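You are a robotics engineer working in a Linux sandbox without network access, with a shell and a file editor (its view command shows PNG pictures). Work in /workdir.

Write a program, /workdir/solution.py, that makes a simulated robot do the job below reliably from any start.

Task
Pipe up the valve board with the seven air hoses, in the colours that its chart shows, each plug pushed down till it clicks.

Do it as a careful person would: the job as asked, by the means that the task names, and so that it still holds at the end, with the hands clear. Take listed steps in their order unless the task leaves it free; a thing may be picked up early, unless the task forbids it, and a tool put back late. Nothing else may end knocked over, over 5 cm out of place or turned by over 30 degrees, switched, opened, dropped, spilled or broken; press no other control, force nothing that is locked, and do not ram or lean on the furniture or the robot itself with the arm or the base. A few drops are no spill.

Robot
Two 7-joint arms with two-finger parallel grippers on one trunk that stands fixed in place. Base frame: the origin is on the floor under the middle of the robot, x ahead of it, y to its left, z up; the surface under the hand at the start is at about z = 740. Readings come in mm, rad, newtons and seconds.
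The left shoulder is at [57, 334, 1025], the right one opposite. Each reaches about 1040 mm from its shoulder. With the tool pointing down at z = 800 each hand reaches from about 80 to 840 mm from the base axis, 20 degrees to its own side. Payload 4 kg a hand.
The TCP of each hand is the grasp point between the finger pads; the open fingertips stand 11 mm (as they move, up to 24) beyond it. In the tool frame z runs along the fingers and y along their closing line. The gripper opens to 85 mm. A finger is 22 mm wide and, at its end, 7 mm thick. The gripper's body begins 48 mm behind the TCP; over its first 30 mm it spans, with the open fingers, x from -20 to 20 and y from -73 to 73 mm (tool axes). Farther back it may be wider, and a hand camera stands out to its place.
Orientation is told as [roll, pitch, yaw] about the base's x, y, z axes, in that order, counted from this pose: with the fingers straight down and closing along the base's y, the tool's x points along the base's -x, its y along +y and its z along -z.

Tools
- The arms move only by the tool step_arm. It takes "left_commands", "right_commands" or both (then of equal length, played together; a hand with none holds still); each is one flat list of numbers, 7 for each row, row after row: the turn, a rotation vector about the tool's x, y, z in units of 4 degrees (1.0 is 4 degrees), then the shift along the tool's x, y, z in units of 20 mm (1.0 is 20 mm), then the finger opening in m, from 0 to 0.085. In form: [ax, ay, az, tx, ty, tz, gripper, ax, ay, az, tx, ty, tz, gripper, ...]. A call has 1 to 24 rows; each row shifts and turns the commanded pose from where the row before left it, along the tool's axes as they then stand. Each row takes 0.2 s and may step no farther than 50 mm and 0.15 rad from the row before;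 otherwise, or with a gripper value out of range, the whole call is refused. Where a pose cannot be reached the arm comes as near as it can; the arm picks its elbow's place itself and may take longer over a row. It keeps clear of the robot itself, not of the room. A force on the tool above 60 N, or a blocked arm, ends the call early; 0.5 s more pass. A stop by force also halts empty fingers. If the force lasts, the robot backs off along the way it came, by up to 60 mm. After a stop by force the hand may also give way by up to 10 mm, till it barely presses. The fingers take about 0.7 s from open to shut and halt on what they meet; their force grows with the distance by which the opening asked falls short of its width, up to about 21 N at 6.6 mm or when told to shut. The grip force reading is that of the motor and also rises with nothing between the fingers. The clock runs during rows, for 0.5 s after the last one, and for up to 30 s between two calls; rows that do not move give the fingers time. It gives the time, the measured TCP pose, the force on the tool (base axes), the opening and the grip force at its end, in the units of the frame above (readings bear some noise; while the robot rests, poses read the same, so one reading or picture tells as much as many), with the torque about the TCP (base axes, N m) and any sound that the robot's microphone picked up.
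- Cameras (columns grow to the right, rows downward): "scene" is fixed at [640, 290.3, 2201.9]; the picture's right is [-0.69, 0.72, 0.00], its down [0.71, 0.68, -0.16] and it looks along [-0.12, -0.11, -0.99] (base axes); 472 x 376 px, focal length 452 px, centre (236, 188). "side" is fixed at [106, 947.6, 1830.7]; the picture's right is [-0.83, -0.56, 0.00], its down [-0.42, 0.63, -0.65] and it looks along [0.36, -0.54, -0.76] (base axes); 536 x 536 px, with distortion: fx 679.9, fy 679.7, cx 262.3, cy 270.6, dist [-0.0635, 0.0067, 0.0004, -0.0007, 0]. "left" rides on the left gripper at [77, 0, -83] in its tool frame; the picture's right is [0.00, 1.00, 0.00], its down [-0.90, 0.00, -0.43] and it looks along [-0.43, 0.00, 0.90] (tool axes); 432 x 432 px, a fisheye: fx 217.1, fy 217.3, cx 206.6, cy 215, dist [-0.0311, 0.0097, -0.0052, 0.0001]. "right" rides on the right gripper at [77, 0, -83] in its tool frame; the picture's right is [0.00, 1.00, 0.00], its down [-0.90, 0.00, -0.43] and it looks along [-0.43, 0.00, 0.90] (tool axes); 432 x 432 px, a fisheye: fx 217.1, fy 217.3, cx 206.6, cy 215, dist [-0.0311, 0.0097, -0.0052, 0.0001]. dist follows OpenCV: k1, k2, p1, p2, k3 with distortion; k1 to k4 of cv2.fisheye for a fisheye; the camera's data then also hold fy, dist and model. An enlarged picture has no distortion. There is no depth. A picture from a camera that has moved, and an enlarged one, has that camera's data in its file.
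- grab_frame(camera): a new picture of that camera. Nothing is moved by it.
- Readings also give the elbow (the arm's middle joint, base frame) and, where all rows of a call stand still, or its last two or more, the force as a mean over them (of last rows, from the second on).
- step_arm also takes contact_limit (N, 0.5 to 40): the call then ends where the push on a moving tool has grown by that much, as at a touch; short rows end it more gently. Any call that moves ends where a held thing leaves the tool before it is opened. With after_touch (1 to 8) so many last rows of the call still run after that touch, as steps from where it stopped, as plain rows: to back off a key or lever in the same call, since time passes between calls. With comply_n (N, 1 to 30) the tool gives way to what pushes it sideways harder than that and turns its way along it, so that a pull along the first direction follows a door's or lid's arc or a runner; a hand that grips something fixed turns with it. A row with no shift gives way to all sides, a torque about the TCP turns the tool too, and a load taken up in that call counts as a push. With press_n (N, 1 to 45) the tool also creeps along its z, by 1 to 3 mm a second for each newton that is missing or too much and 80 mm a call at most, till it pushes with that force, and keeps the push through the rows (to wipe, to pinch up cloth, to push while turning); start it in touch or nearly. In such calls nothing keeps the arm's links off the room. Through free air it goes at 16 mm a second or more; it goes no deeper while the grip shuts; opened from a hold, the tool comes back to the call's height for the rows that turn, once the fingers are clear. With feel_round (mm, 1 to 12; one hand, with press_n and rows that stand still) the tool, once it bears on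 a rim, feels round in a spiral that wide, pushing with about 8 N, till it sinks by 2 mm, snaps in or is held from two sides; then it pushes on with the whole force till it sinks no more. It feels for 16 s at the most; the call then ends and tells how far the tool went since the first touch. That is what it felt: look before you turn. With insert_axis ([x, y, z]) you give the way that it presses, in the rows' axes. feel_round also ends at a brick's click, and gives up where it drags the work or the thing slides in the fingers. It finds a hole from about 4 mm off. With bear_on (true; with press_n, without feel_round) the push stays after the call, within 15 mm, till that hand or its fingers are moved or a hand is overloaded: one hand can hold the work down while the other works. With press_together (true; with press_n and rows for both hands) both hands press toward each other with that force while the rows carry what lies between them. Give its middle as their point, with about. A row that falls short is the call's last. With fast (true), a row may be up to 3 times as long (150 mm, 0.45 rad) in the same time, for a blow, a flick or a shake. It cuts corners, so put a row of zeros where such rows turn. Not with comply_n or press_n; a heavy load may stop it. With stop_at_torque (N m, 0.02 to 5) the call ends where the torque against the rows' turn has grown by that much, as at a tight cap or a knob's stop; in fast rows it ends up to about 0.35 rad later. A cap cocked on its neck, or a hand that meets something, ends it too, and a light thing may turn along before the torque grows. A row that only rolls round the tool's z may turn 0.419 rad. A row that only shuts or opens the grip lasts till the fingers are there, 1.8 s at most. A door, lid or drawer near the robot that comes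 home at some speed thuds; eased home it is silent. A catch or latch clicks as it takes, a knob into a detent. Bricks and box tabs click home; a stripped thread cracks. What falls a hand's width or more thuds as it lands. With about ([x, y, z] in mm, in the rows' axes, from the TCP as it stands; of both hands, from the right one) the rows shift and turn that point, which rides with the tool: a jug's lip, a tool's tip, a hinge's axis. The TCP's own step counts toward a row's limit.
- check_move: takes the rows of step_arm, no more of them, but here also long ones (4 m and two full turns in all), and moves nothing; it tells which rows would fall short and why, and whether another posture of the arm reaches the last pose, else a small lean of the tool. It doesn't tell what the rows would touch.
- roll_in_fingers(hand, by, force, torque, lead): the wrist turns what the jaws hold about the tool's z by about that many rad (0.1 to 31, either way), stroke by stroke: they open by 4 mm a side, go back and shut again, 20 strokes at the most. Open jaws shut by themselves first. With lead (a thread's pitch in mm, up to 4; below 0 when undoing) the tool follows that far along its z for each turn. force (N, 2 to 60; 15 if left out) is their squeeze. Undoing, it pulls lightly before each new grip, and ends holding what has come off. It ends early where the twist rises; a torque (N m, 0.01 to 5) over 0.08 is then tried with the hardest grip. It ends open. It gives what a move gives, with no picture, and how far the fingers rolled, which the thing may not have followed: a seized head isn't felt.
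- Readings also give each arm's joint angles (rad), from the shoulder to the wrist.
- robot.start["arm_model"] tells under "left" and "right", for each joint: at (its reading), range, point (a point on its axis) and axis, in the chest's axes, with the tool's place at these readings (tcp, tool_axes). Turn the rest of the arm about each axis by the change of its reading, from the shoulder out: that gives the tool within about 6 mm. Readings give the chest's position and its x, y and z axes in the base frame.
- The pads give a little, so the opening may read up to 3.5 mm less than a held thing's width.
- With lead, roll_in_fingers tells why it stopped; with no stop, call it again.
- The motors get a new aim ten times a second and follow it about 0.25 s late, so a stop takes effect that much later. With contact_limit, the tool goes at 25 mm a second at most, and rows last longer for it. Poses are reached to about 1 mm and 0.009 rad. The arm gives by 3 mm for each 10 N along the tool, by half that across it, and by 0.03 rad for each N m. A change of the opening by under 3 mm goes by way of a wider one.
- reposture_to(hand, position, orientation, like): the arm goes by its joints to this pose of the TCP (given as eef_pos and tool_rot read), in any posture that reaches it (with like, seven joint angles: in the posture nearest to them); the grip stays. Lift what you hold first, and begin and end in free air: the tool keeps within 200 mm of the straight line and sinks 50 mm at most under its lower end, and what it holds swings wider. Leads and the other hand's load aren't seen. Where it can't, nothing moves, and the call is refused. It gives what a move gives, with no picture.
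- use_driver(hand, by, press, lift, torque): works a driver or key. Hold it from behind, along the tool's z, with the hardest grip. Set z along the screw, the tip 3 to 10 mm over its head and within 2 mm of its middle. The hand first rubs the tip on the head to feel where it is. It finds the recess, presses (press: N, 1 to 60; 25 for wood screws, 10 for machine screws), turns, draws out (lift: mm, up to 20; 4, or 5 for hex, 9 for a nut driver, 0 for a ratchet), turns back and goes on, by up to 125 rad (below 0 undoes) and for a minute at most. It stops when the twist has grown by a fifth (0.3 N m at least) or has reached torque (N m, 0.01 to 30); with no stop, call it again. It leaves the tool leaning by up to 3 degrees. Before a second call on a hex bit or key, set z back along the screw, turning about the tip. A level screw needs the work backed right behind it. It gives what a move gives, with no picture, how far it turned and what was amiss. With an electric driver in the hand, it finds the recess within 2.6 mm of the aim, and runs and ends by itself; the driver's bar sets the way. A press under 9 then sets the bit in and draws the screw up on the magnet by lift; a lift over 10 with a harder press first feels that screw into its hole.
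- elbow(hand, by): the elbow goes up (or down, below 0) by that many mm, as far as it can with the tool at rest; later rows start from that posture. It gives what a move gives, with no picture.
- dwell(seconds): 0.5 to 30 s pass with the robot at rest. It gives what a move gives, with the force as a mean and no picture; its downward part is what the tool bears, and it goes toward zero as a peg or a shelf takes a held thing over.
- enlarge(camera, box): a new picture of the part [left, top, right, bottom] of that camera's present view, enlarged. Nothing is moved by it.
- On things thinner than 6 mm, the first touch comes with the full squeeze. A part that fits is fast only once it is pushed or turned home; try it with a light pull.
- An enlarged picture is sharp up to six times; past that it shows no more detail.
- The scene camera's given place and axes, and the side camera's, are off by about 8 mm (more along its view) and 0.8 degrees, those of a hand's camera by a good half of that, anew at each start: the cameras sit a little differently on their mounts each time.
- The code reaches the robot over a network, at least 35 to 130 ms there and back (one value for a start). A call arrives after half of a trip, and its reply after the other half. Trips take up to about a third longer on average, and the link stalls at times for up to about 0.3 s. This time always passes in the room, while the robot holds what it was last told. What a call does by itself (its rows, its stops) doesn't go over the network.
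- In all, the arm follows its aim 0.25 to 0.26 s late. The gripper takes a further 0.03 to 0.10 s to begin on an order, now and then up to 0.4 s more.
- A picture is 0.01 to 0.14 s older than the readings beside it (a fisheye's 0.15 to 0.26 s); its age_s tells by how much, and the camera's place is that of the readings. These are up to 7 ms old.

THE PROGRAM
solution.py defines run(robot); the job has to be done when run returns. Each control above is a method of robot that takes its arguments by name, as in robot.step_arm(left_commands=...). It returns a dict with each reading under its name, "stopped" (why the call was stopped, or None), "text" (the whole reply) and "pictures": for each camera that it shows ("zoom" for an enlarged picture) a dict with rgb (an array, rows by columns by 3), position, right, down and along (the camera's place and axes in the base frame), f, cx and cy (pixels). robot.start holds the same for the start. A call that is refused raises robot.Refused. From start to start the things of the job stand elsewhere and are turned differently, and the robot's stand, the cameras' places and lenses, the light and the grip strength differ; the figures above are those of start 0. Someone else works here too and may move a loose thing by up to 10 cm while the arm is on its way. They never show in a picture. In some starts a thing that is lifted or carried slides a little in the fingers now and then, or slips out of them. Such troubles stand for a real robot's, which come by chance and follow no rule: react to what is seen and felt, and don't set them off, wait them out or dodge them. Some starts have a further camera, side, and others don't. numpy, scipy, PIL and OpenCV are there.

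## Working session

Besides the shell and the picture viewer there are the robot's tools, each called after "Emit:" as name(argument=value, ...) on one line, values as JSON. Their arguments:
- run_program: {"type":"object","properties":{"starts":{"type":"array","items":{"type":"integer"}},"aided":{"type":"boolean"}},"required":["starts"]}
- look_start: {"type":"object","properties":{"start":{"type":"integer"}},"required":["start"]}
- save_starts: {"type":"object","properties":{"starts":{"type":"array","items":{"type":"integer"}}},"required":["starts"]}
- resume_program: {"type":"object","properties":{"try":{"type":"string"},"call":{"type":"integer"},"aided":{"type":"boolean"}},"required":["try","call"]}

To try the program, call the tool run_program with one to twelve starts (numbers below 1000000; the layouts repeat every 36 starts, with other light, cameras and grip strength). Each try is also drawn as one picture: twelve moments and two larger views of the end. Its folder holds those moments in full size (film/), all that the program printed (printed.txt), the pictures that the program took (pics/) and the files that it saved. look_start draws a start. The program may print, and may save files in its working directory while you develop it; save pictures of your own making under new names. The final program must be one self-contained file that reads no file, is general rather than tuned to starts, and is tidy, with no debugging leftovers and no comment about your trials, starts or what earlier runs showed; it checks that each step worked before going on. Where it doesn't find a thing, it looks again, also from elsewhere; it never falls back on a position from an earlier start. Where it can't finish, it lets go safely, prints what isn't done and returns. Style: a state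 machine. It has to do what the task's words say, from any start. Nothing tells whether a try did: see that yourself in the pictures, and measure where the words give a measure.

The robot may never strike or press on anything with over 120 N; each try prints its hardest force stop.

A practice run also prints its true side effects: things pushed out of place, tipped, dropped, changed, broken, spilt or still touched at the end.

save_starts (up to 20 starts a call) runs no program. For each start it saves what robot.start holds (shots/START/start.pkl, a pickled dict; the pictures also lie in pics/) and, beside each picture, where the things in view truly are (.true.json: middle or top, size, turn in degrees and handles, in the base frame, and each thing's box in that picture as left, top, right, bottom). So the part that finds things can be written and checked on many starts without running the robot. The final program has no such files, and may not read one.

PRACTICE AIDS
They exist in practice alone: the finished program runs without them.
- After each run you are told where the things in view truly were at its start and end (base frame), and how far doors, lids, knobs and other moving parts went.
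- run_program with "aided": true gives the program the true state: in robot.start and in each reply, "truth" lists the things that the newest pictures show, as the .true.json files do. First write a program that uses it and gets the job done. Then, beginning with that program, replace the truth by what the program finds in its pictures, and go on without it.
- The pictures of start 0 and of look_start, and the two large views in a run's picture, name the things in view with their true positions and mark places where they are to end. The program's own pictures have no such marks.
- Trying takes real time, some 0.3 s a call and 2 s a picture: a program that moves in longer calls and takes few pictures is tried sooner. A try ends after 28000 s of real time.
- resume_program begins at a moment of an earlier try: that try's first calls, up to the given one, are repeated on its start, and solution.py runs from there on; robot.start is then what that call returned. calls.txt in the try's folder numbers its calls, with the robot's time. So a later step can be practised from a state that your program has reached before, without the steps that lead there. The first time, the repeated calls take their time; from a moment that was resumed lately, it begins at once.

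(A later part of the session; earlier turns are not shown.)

```bash
cd /workdir && cat old/src_041/f_job.py
```

```text
class Job:
    """The state machine: each state is a method that returns the next one.

    A plug can only be pushed home in the slanted grasp, and that is only to be had in the air. So one hand lifts a hose
    by a plug, the other takes the plug that hangs down, they change places, and the first takes its plug anew.
    """

    def __init__(self, robot):
        self.robot = robot
        self.arms = Arms(robot)
        self.board = self.planner = None
        self.calibrated = False
        self.seated, self.skipped = set(), set()
        self.line = None  # the line of the chart that is in work
        self.held = {}  # for each hand that holds a plug: where the plug is in its tool frame
        self.fit = []  # the hands whose grasp is fit for pushing in, the upper one first
        self.hand = self.hose = self.plug = self.view = None  # what the next state works with
        self.yaws = {}  # for each hand: its yaw while it carries a plug upright
        self.missed = []  # places where a lying plug was not got
        self.shunned = {}  # for a port: the yaws at which a plug did not go in
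        self.failed = None  # the state that did not work last
        self.troubles = self.failed_takes = 0

    def run(self):
        state = self.decide
        while state:
            self.note("state", state.__name__)
            try:
                state = state()
            except SETBACKS as trouble:
                print("Trouble in %s: %s" % (state.__name__, trouble))
                self.note("TROUBLE", trouble)
                self.failed, state = state, self.recover

    def note(self, *words):
        pass

    # What is done and what is held

    @property
    def valve_hand(self):
        return self.line[3]

    @property
    def anchored(self):
        """Whether the hose in work is plugged into its valve."""
        return self.line is not None and self.line[0] in self.seated

    @property
    def port(self):
        """The name of the port that is to be plugged next."""
        return self.line[self.anchored]

    def waiting(self):
        """The lines of the chart that are not begun."""
        return [line for line in CHART if line[0] not in self.seated | self.skipped]

    def has_plug(self, hand):
        return 11 < self.arms.opening(hand) < 15

    def check_holding(self):
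        for hand in self.held:
            if not self.has_plug(hand):
                raise Trouble("the %s hand has no plug in its fingers" % hand)

    def nose(self, hand):
        return self.held[hand].from_tool(self.arms.measured(hand)).nose

    def look_in_hand(self, hand):
        """Where a hand's camera sees its plug."""
        return fit_held(self.arms.look(hand, self.arms.point(hand, self.held[hand].middle)), self.held[hand])

    def check_sliding(self, hand):
        """Looks where a plug is in the fingers, and goes by that if it has moved there or has missed its port before."""
        before, now = self.held[hand], self.look_in_hand(hand)
        moved = length(now.middle - before.middle) > 3 or abs(now.slant - before.slant) > 7
        if now.score > 0.55 and (moved or self.port in self.shunned):
            self.held[hand] = now.centred()
        self.note("in hand", hand, "MOVED" if moved else "", now)

    # Poses and moves

    def side_pose(self, hand, x, y, z, pitch, yaw):
        """A pose in the board's frame, given for the left hand and mirrored for the right."""
        return self.arms.drawn_in(hand, pose(self.board.to_base([x, SIDE[hand] * y, z]), pitch, SIDE[hand] * yaw))

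    def station_yaw(self, hand):
        return SIDE[self.valve_hand] * (VALVE_YAW if hand == self.valve_hand else CYLINDER_YAW)

    def holding_pose(self, hand, higher=0.0):
        """The pose in which a hand lets the free plug hang at the station; after a miss it turns the hose a little."""
        held, yaw = self.held[hand], self.station_yaw(hand)
        pitch = -held.slant
        if held.slant > 60:
            pitch, yaw = HOLDING_PITCH, yaw - SIDE[self.valve_hand] * 180
        q = pose(np.zeros(3), pitch, yaw + SIDE[hand] * (0, 15, 28)[self.failed_takes % 3])
        return shifted(q, STATION * [1, SIDE[self.valve_hand], 1] + higher * UP - dangling(held, q).nose)

    def upright(self, hand, nose):
        return upright_pose(self.held[hand], nose, self.yaws[hand])

    def carry(self, speed, **ways):
        """Follows waypoints as far as the arms reach, and checks that no plug was lost on the way."""
        self.arms.go(speed, **{hand: [self.arms.drawn_in(hand, q) for q in way] for hand, way in ways.items()})
        self.check_holding()

    def rest(self, hand, stand=0):
        """Brings an empty hand to one of three stands from which it overlooks the table at its side."""
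        x, y, yaw = ((-130, 390, 90), (-190, 330, 115), (-70, 360, 65))[stand % 3]
        q = self.side_pose(hand, x, y, TRAVEL_Z, -5, yaw)
        if self.arms.aim[hand][2] < TRAVEL_Z - 20:
            self.arms.go(**{hand: self.arms.drawn_in(hand, at_height(self.arms.aim[hand], TRAVEL_Z))})
        self.arms.swing(hand, q)

    def close_on(self, hand, plug):
        self.arms.set_grip(hand, 0)
        self.held[hand] = plug.to_tool(self.arms.measured(hand)).centred()
        self.check_holding()

    def let_go(self, hand, opening, back=0.0):
        self.arms.set_grip(hand, opening)
        self.held.pop(hand, None)
        self.fit = [other for other in self.fit if other != hand]
        if back:
            self.arms.move(120, **{hand: self.arms.drawn_in(hand, drawn_back(self.arms.aim[hand], back))})

    # Looking for hoses

    def survey(self, hand):
        """Looks over the table at one hand's side: gives the view and the loose hoses, with which lie on which."""
        arms, side = self.arms, SIDE[hand]
        self.rest(hand, self.troubles)
        view = arms.look(hand)
        self.planner.note_chart(view, side)

        def hidden(grid):
            x, y, _ = np.moveaxis(self.board.to_board(grid), 2, 0)
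            behind = x > np.where(np.abs(y) < 200, 50, self.planner.chart_edge[side])
            return self.board.covers(grid) | behind | (x < TABLE_FRONT) | (np.abs(y) > 590) | ~view.past_fingers(grid)

        middle = self.board.to_base([-130, side * 340, 0])[:2]
        hoses = find_hoses(view, [plug for colour in COLOURS for plug in find_plugs(view, colour, middle, hidden)])
        for a, b in itertools.combinations(hoses, 2):
            alike = a.colour == b.colour
            for i, j in () if alike and len(a.plugs + b.plugs) < 4 else crossings(a, b)[:4]:
                near = arms.look(hand, a.line[i], 36)
                under = unbroken(near, a, i) < unbroken(near, b, j)
                a.weave.append((i, under or alike, b))
                b.weave.append((j, not under or alike, a))
        self.note("survey", hand, self.planner.chart_edge, [(h.colour, len(h.plugs), "".join("OU"[int(u)] for _, u, _ in sorted(h.weave, key=lambda c: c[0]))) for h in hoses])
        return view, hoses

    def comes_to_rest(self, hand, plug):
        """Watches a hanging plug for a while; tells whether it has stopped swinging."""
        last = self.arms.look(hand, plug.middle, 90)
        for _ in range(6):
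            self.arms.wait(1.2)
            views = [self.arms.look(hand, plug.middle, 90) for _ in range(2)]
            motion, last = max(np.sum(novelty(view, last) > 0.2) for view in views), views[-1]
            self.note("motion", motion)
            if motion < 200:
                return True
        return False

    def calm(self, hand, plug):
        """Stills a swinging plug between the nearly shut fingers, and comes back."""
        back, way = self.arms.aim[hand], way_in(taking_pose(plug, self.station_yaw(hand), SLANTED.slant))
        self.arms.grip[hand] = 85.0
        self.carry(100, **{hand: way})
        self.arms.set_grip(hand, 20)
        self.arms.wait(2.0)
        self.arms.grip[hand] = 60.0
        self.carry(70, **{hand: way[::-1] + [back]})

    def lifting_place(self):
        """Where a picked plug goes first: straight up, or over what pins its hose, which must not drop off the table."""
        if not self.hose.pinned_at():
            return np.r_[self.arms.aim[self.hand][:2], CROSSING_Z]
        x, y, _ = self.board.to_board(np.mean(self.hose.pinned_at(), axis=0))
        return self.board.to_base([max(x, TABLE_FRONT + 175), np.clip(y, -400, 400), CROSSING_Z])

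    def was_missed(self, plug):
        return sum(length(place - plug.middle) < 15 for place in self.missed)

    def picking_cost(self, hand, view, hose, plug):
        """Small for a plug that is clearly seen, easy to take and whose hose comes free of the others."""
        doubt = 50 * max(0.7 - plug.score, 0) + 150 * (len(hose.plugs) < 2) + 100 * self.was_missed(plug)
        tangle = 600 * hose.burdened(plug) + 50 * hose.extra_tangle(plug) - 40 * bool(hose.weave)
        return self.planner.best_grasp(hand, plug)[0] + 300 * clutter(view, self.board, plug) + doubt + tangle

    # States

    def decide(self):
        """Chooses the next step from what the hands hold and what is plugged in."""
        if not self.calibrated:
            return self.locate_board
        if self.line and self.troubles > 9 or self.anchored and not self.fit:
            return self.lay_down if self.held else self.skip_line
        if self.anchored:
            return self.bring_to_cylinder
        if not self.held:
            return self.find_plug if self.waiting() else self.finish
        if self.failed_takes > 3 or not all(map(self.has_plug, self.held)):
            return self.lay_down
        if len(self.held) == 1:
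            return self.hang
        return self.bring_to_valve if self.fit == [OTHER[self.valve_hand], self.valve_hand] else self.change_places

    def locate_board(self):
        arms = self.arms
        for hand in HANDS if self.troubles else ():
            arms.travel(hand, pose([380 + 60 * (self.troubles % 3), SIDE[hand] * 200, 1100], 0, SIDE[hand] * 30), TRAVEL_Z)
        board, match = find_board([arms.look(hand) for hand in HANDS])
        self.note("board", board.origin, board.yaw, match)
        if match < 0.5:
            raise Trouble("the board is not seen")
        self.board, self.planner = board, Planner(arms, board, self.seated)
        arms.wall_y = board.origin[1] + WALL_Y
        for hand in sorted(HANDS, key=lambda hand: -SIDE[hand] * arms.aim[hand][1]):
            self.rest(hand)
        return self.calibrate

    def calibrate(self):
        """Each hand looks at the ports from three sides; that gives the board's place and how its camera sits."""
        arms, boards = self.arms, []
        for hand in HANDS:
            sightings = []
            for x, y, z, pitch, yaw in ((-170, 50, 930, 0, 170), (-100, 0, 895, 50, 90), (-40, 30, 930, -20, 40)):
                q = self.side_pose(hand, x, y, z, pitch, yaw)
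                q[5] += arms.bearing(hand, q) if pitch < 0 else 0
                arms.travel(hand, arms.drawn_in(hand, q), 890)
                view = arms.look(hand)
                holes = {port: find_hole(view, self.board.port(port), 15) for port in PORTS}
                sightings += [(view, port, pixel) for port, pixel in holes.items() if pixel is not None]
            self.rest(hand)
            if len(sightings) < 12:
                raise Trouble("too few ports are seen")
            board, arms.mount[hand], error = fit_board_and_mount(sightings, self.board)
            self.note("calibration", hand, len(sightings), board.origin, board.yaw, arms.mount[hand][0], error)
            if error > 3:
                raise Trouble("the ports that are seen do not fit the board")
            boards.append(np.r_[board.origin[:2], board.yaw, board.origin[2]])
        if length(boards[0] - boards[1]) > 5:
            raise Trouble("the two hands see the board at different places")
        self.board = self.planner.board = Board(*np.mean(boards, axis=0))
        self.calibrated, self.troubles = True, 0
        return self.decide

    def find_plug(self):
        """Chooses the next line and a plug for it: inner ports first, and of crossed hoses the one that comes out best."""
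        waiting, options = self.waiting(), []
        self.line, self.failed_takes = waiting[0], 0
        self.rest(OTHER[self.valve_hand])
        for hand in (self.valve_hand, OTHER[self.valve_hand]):
            view, hoses = self.survey(hand)
            for hose, (rank, line) in itertools.product(hoses, enumerate(waiting)):
                for plug in hose.plugs if hose.colour == line[2] else ():
                    cost = self.picking_cost(hand, view, hose, plug) + 200 * (hand != line[3])
                    cost += 30 * rank + sum(300 for inner in waiting[:rank] if inner[3] == line[3])
                    options.append((cost, line, hand, hose, plug, view))
            best = min(options, key=lambda option: option[0], default=[np.inf])
            if best[0] < 120:
                break
        if best[0] == np.inf:
            raise Trouble("no plug is found to take")
        _, self.line, self.hand, self.hose, self.plug, self.view = best
        self.note("way", round(best[0]), self.line[0], self.plug, self.hand, clutter(self.view, self.board, self.plug))
        return self.spread if self.was_missed(self.plug) and self.troubles < 7 and self.failed != self.spread else self.pick

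    def spread(self):
        """Pinches a hose behind its plug and draws it aside, so that the plug comes clear of what lies beside it."""
        arms, hand, plug, pinches, drags = self.arms, self.hand, self.plug, [], []
        line = self.hose.line_from(plug)
        for i in range(13, 40, 2):
            way = unit((line[i - 1] - line[i + 1]) * [1, 1, 0])
            piece = Plug(plug.colour, np.r_[line[i, :2], TABLE_Z + 2] + way * BODY_LENGTH / 2, way)
            cost, roll = self.planner.best_grasp(hand, piece)
            cost += 400 * clutter(self.view, self.board, piece) + 4 * i
            pinches.append((cost, self.planner.grasp_pose(hand, piece, roll)))
        for distance, way in itertools.product((40, 70), map(heading, range(0, 360, 30))):
            swept = sum(k * clutter(self.view, self.board, plug.shifted(k * distance * way)) for k in (0.33, 0.67, 1))
            x, y, _ = self.board.to_board(line + distance * way).T
            stray = np.max([TABLE_FRONT + 50 - x, x - 40, 215 - np.abs(y), np.abs(y) - 540, 0 * x], axis=0)
            drags.append((300 * swept + 60 * abs(way @ plug.axis) + 0.5 * distance + 2 * stray.max(), distance * way))
        (cost, q), (_, drag) = (min(options, key=lambda option: option[0]) for options in (pinches, drags))
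        self.note("spread", cost, q, drag)
        if cost == np.inf:
            raise Trouble("the hose cannot be reached")
        self.troubles += 1
        arms.grip[hand] = 18.0
        arms.travel(hand, shifted(q, 14 * UP), 900)
        arms.move(options={"contact_limit": 6}, **{hand: q})
< truncated lines 295-305 >
... its body, sliding onto it past a neighbour."""
        arms, hand, plug = self.arms, self.hand, self.plug
        roll = self.planner.best_grasp(hand, plug)[1]
        planned = self.planner.grasp_pose(hand, plug, roll)

        def above(height, shift=0.0):
            q = self.planner.grasp_pose(hand, plug.shifted(shift * plug.level), roll)
            return shifted(on_turn(q, planned[5]), height * UP)

        aside = unit(np.cross(UP, plug.axis))
        aside *= np.sign(aside @ (arms.shoulder[hand] - plug.nose))
        arms.grip[hand] = 21.0
        arms.travel(hand, arms.drawn_in(hand, shifted(planned, 85 * UP + 65 * aside)), 900)
        views = [arms.look(hand, plug.middle, 60)]
        sight = (self.view.position - plug.middle) / (self.view.position - plug.middle)[2]
        guesses = [plug.dipped(dip).shifted(sight * rise) for rise, dip in ((0, 0), (4, 15), (10, 0), (14, 20), (25, 30))]
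        self.missed.append(plug.middle)
        plug = fit_lying(views, guesses, spread=(20, 20, 5), lean=0.1).grounded(self.board, views[-1].position)
        self.note("first look", plug)
        if plug.score < 0.5:
            raise Trouble("the plug is not where it lay")
        shift = next((shift for shift in landings(views[0], self.board, plug) if self.planner.room(above(0, shift)) > -3), 0)
        arms.go(**{hand: [above(60), above(30)]})
        views.append(arms.look(hand, plug.middle))
        plug = fit_lying(views, [plug, plug.dipped(0).grounded(self.board, views[0].position)])
        plug = plug.grounded(self.board, views[-1].position)
        self.note("second look", plug)
        if plug.score < 0.4:
            raise Trouble("the two looks at the plug disagree")
        arms.go(100, **{hand: above(15, shift)})
        arms.settle(hand, above(15, shift))
        arms.move(options={"contact_limit": 6}, **{hand: above(0, shift)})
        self.note("down", shift, arms.measured(hand) - above(0, shift), arms.force(hand), bool(arms.reading["stopped"]))
        if arms.measured(hand)[2] > above(5, shift)[2]:
            raise Trouble("a finger has come down on something")
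        if abs(shift) > 6:
            slide = (3 * np.sign(shift) - shift) * plug.level
            arms.move(options={"contact_limit": 5}, **{hand: shifted(arms.aim[hand], slide)})
            self.note("slid", arms.measured(hand) - above(0), arms.force(hand), bool(arms.reading["stopped"]))
        self.close_on(hand, plug)
        self.carry(120, **{hand: [shifted(arms.aim[hand], 50 * UP), np.r_[self.lifting_place(), arms.aim[hand][3:]]]})
        self.missed.pop()
        return self.decide

    def hang(self):
        """Lifts the held plug till the other one hangs free and any hose lifted along has slid off; then to the station."""
        arms, (holder,) = self.arms, self.held
        hoisted = arms.drawn_in(holder, self.holding_pose(holder, HOISTED))
        if arms.aim[holder][2] < hoisted[2] - 120:
            self.rest(OTHER[holder])
            arms.swing(holder, self.planner.best_hoist(holder, np.r_[arms.aim[holder][:2], hoisted[2:]]))
        arms.swing(holder, hoisted)
        self.check_holding()
        return self.take

    def change_places(self):
        """The lower hand goes up with its plug and the upper one comes down past it; unless that sits well, it lets go."""
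        arms = self.arms
        giver, holder = sorted(HANDS, key=lambda hand: -arms.aim[hand][2])
        start, yaw = dict(arms.aim), self.station_yaw(giver)
        end = {holder: self.holding_pose(holder, HOISTED)}
        place = dangling(self.held[holder], end[holder]).nose + 25 * UP - 20 * heading(yaw)
        apart = unit(heading(self.station_yaw(holder)) - heading(yaw))
        rolls = self.held[giver].slant > 60
        end[giver] = pose(place, -min(self.held[giver].slant, HOLDING_PITCH), yaw, self.held[giver].nose)
        ways = {holder: [], giver: []}
        for share in np.linspace(0, 1, 13)[1:]:
            for hand, out in ((holder, -90), (giver, 130)):
                ways[hand].append(shifted(start[hand] + share * (end[hand] - start[hand]), out * np.sin(np.pi * share) * apart))
            if rolls:
                ways[giver][-1] = rolled(ways[giver][-1], start[giver], end[giver], share)
        self.carry(160, **ways)
        if giver in self.fit:
            self.fit = [holder, giver]
            return self.decide
        self.let_go(giver, 45, back=60)
        return self.take

    def take(self):
        """The free hand looks from two sides at the station, before and after the free plug is let down to it."""
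        arms, (holder,) = self.arms, self.held
        hand, lowered = OTHER[holder], self.holding_pose(holder)
        expected, befores = dangling(self.held[holder], lowered), []
        looks = viewing_poses(expected, self.station_yaw(hand))[::-SIDE[hand]]
        self.failed_takes += 1
        arms.grip[hand] = 60.0
        arms.swing(hand, looks[0])
        for q in looks:
            self.carry(150, **{hand: [q]})
            befores.append(arms.look(hand, expected.middle, 90))
        self.carry(50, **{holder: [lowered]})
        if not self.comes_to_rest(hand, expected):
            self.calm(hand, expected)
            self.comes_to_rest(hand, expected)
        second = arms.look(hand, expected.middle, 90)
        self.carry(150, **{hand: [looks[0]]})
        self.hand, self.plug = hand, find_hanging([arms.look(hand, expected.middle, 90), second], befores, expected)
        self.note("expected", expected)
        self.note("taker sees", self.plug)
        if self.plug.score < 0.45:
            raise Trouble("no plug is seen to hang at the station")
        return self.grip_hanging

    def grip_hanging(self):
        """Shuts the fingers on the hanging plug and checks how it sits; after a miss the hand leans farther off the hose."""
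        arms, hand, plug = self.arms, self.hand, self.plug
        q = taking_pose(plug, self.station_yaw(hand), SLANTED.slant + (2 if self.failed_takes < 2 else 7))
        if abs(plug.to_tool(q).axis[1]) > 0.15 or self.planner.strain(hand, q) == np.inf:
            raise Trouble("the plug does not hang well for taking")
        arms.grip[hand] = 32.0
        self.carry(120, **{hand: way_in(q)[:-1]})
        self.carry(60, **{hand: [q]})
        arms.settle(hand, q)
        self.close_on(hand, plug)
        seen = self.look_in_hand(hand)
        self.note("in hand", hand, "expected", self.held[hand])
        self.note("in hand", hand, "taken", seen)
        self.held[hand] = seen.centred()
        if seen.score < 0.55 or length(seen.middle - SLANTED.middle) > 4.5 or not 19 < seen.slant < 43:
            raise Trouble("the plug does not sit well in the fingers")
        self.fit.append(hand)
        self.failed_takes = 0
        self.carry(80, **{hand: [shifted(arms.aim[hand], 30 * UP)]})
        return self.decide

    def bring_to_valve(self):
        """Brings the lower plug over its valve while the other hand holds the hose up and away."""
        hand, other, name = self.valve_hand, OTHER[self.valve_hand], self.line[0]
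        port = self.board.port(name)
        yaw = self.planner.best_insertion(hand, self.held[hand], name, SIDE[hand] * 270, self.shunned.get(name, ()))
        escort, other_yaw = self.planner.best_escort(hand, name, yaw)
        self.hand, self.yaws = hand, {hand: yaw, other: other_yaw}
        self.note("line", name, hand, round(yaw), round(other_yaw), escort)
        crossing = [np.r_[place[:2], CROSSING_Z] for place in (self.nose(hand), port)]
        for speed, places in ((160, crossing), (100, [port + 20 * UP])):
            self.carry(speed, **{hand: [self.upright(hand, place) for place in places],
                                 other: [self.upright(other, place + escort) for place in places]})
        self.check_sliding(hand)
        return self.enter

    def bring_to_cylinder(self):
        (hand,) = self.fit
        self.hand, name = hand, self.line[1]
        port = self.board.port(name)
        self.rest(OTHER[hand])
        toward_valve = azimuth(self.board.port(self.line[0]) - port)
        self.yaws[hand] = self.planner.best_insertion(hand, self.held[hand], name, toward_valve, self.shunned.get(name, ()),
                                                      self.arms.aim[OTHER[hand]])
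        self.note("cylinder", name, round(self.yaws[hand]), round(toward_valve))
        self.carry(140, **{hand: [self.upright(hand, port + 150 * UP)]})
        self.carry(80, **{hand: [self.upright(hand, port + 20 * UP)]})
        self.check_sliding(hand)
        return self.enter

    def enter(self):
        """Sets the plug's tip into its port, by feel where it meets the rim; a hose over the port is brushed aside."""
        arms, hand, name = self.arms, self.hand, self.port
        port = self.board.port(name)
        self.shunned.setdefault(name, []).append(self.yaws[hand])
        for brushing in (None, 180, 90):
            if brushing:
                side = port + 18 * heading(self.yaws[hand] + brushing)
                self.carry(40, **{hand: [shifted(arms.aim[hand], (port + 25 * UP - self.nose(hand)) * UP)]})
                self.check_sliding(hand)
                places = side + 25 * UP, side + 14 * UP, 1.5 * port - 0.5 * side + 14 * UP, port + 15 * UP
                self.carry(40, **{hand: [self.upright(hand, place) for place in places]})
            arms.settle(hand, self.upright(hand, port + 16 * UP), within=0.5)
            arms.move(options={"contact_limit": 3}, **{hand: self.upright(hand, port + 4 * UP)})
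            self.note("entered", name, self.nose(hand) - port, arms.force(hand), bool(arms.reading["stopped"]))
            touch = self.nose(hand)[2] - port[2]
            if touch > 8:
                arms.feel_down(hand, 6, 6)
                self.note("felt", name, self.nose(hand) - port)
            self.check_holding()
            off = self.nose(hand) - port
            if "snap" in arms.heard or off[2] < max(8.5, touch - 5) and length(off[:2]) < 6:
                return self.push_home
        raise Trouble("the plug does not find " + name)

    def push_home(self):
        """Pushes the plug down till it clicks; where it binds, tilts it a little about its tip and pushes again."""
        arms, hand, name = self.arms, self.hand, self.port
        port, start, tip = self.board.port(name), arms.measured(hand), self.held[hand].at(TIP_LENGTH)
        pivot, inward = arms.point(hand, tip), unit((arms.shoulder[hand] - port) * [1, 1, 0])
        for tilt in (0, 7, -7):
            if tilt and "snap" not in arms.heard:
                arms.move(20, **{hand: [start, pose(pivot, start[4] + tilt, start[5], tip, start[3])]})
            if "snap" not in arms.heard:
                way = 4 * inward + (port - 15 * UP - self.nose(hand)) * UP
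                arms.move(options={"contact_limit": 24}, **{hand: shifted(arms.measured(hand), way)})
                self.note("pushed", name, tilt, self.nose(hand) - port, arms.heard, arms.force(hand))
            if "snap" in arms.heard:
                self.seated.add(name)
                self.troubles, self.missed, self.failed = 0, [], None
                self.line = None if name == self.line[1] else self.line
                return self.release
        raise Trouble("the plug does not click into " + name)

    def release(self):
        arms, hand = self.arms, self.hand
        arms.move(**{hand: arms.measured(hand)})
        self.note("peek")
        self.let_go(hand, 24)
        back = shifted(drawn_back(arms.aim[hand], 70), -15 * heading(arms.aim[hand][5]))
        arms.go(50, **{hand: arms.drawn_in(hand, drawn_back(arms.aim[hand], 30))})
        arms.go(50, options={"contact_limit": 4}, **{hand: [arms.drawn_in(hand, q) for q in (back, at_height(back, TRAVEL_Z))]})
        self.rest(hand)
        self.note("peek")
        return self.decide

    def lay_down(self):
        """Lays the hose on the table at a hand's side, or its free end beside its valve, and lets go of it."""
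        arms = self.arms
        if len(self.held) == 2:
            self.let_go(min(HANDS, key=lambda hand: arms.aim[hand][2]), 45, back=60)
        (hand,) = self.held
        self.rest(OTHER[hand])
        if not self.anchored:
            over = self.side_pose(hand, -170, 340, 1150, 0, 180)
            arms.swing(hand, self.planner.best_hoist(hand, np.r_[over[:2], arms.aim[hand][2:]]))
            arms.swing(hand, over)
            arms.go(120, **{hand: self.side_pose(hand, -50, 340, 830, 0, 180)})
        arms.move(options={"contact_limit": 3}, **{hand: at_height(arms.aim[hand], TABLE_Z + (90 if self.anchored else 30))})
        self.let_go(hand, 45, back=60)
        return self.decide

    def skip_line(self):
        self.skipped.add(self.line[0])
        self.line, self.troubles, self.missed = None, 0, []
        return self.decide

    def recover(self):
        """Takes stock of the hands after a step that did not work, and brings them up into free air."""
        arms = self.arms
        self.troubles += 1
        if self.troubles > 14 or self.troubles > 3 and not self.calibrated:
            return self.finish
        if "other arm" in arms.reading["text"]:
            arms.part()
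        for hand in list(self.held):
            if not 0.7 < arms.opening(hand) < 15:
                self.let_go(hand, 45, back=60)
        self.fit = [hand for hand in self.fit if self.has_plug(hand)]
        for hand in set(HANDS) - set(self.held):
            if arms.aim[hand][2] < TRAVEL_Z - 20:
                arms.go(100, **{hand: arms.drawn_in(hand, drawn_back(arms.aim[hand], 50))})
        heights = sorted(arms.aim[hand][2] for hand in self.held)
        rise = max((least - z for least, z in zip((TRAVEL_Z, HANGING_Z), heights)), default=0)
        rise = min(rise, HANGING_Z - max(heights, default=0))
        if rise > 20:
            arms.move(100, **{hand: arms.drawn_in(hand, shifted(arms.aim[hand], rise * UP)) for hand in self.held})
        first_miss = self.failed in (self.enter, self.push_home) and len(self.shunned[self.port]) % 2
        if len(self.held) == 2 and not first_miss:
            self.let_go(min(HANDS, key=lambda hand: (self.has_plug(hand), arms.aim[hand][2])), 45, back=60)
        return self.decide

    def finish(self):
        for hand in HANDS if self.board else ():
            try:
                if hand in self.held:
                    self.let_go(hand, 45, back=45)
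                self.rest(hand)
            except SETBACKS as trouble:
                print("The %s hand could not be drawn clear: %s" % (hand, trouble))
        missing = [port for line in CHART for port in line[:2] if port not in self.seated]
        print("Not plugged in: " + ", ".join(missing) if missing else "All fourteen plugs have clicked into their ports.")
        if self.arms.popped:
            print("Not done: a plug was heard to come out of its port again.")
        return None


def run(robot):
    Job(robot).run()
```

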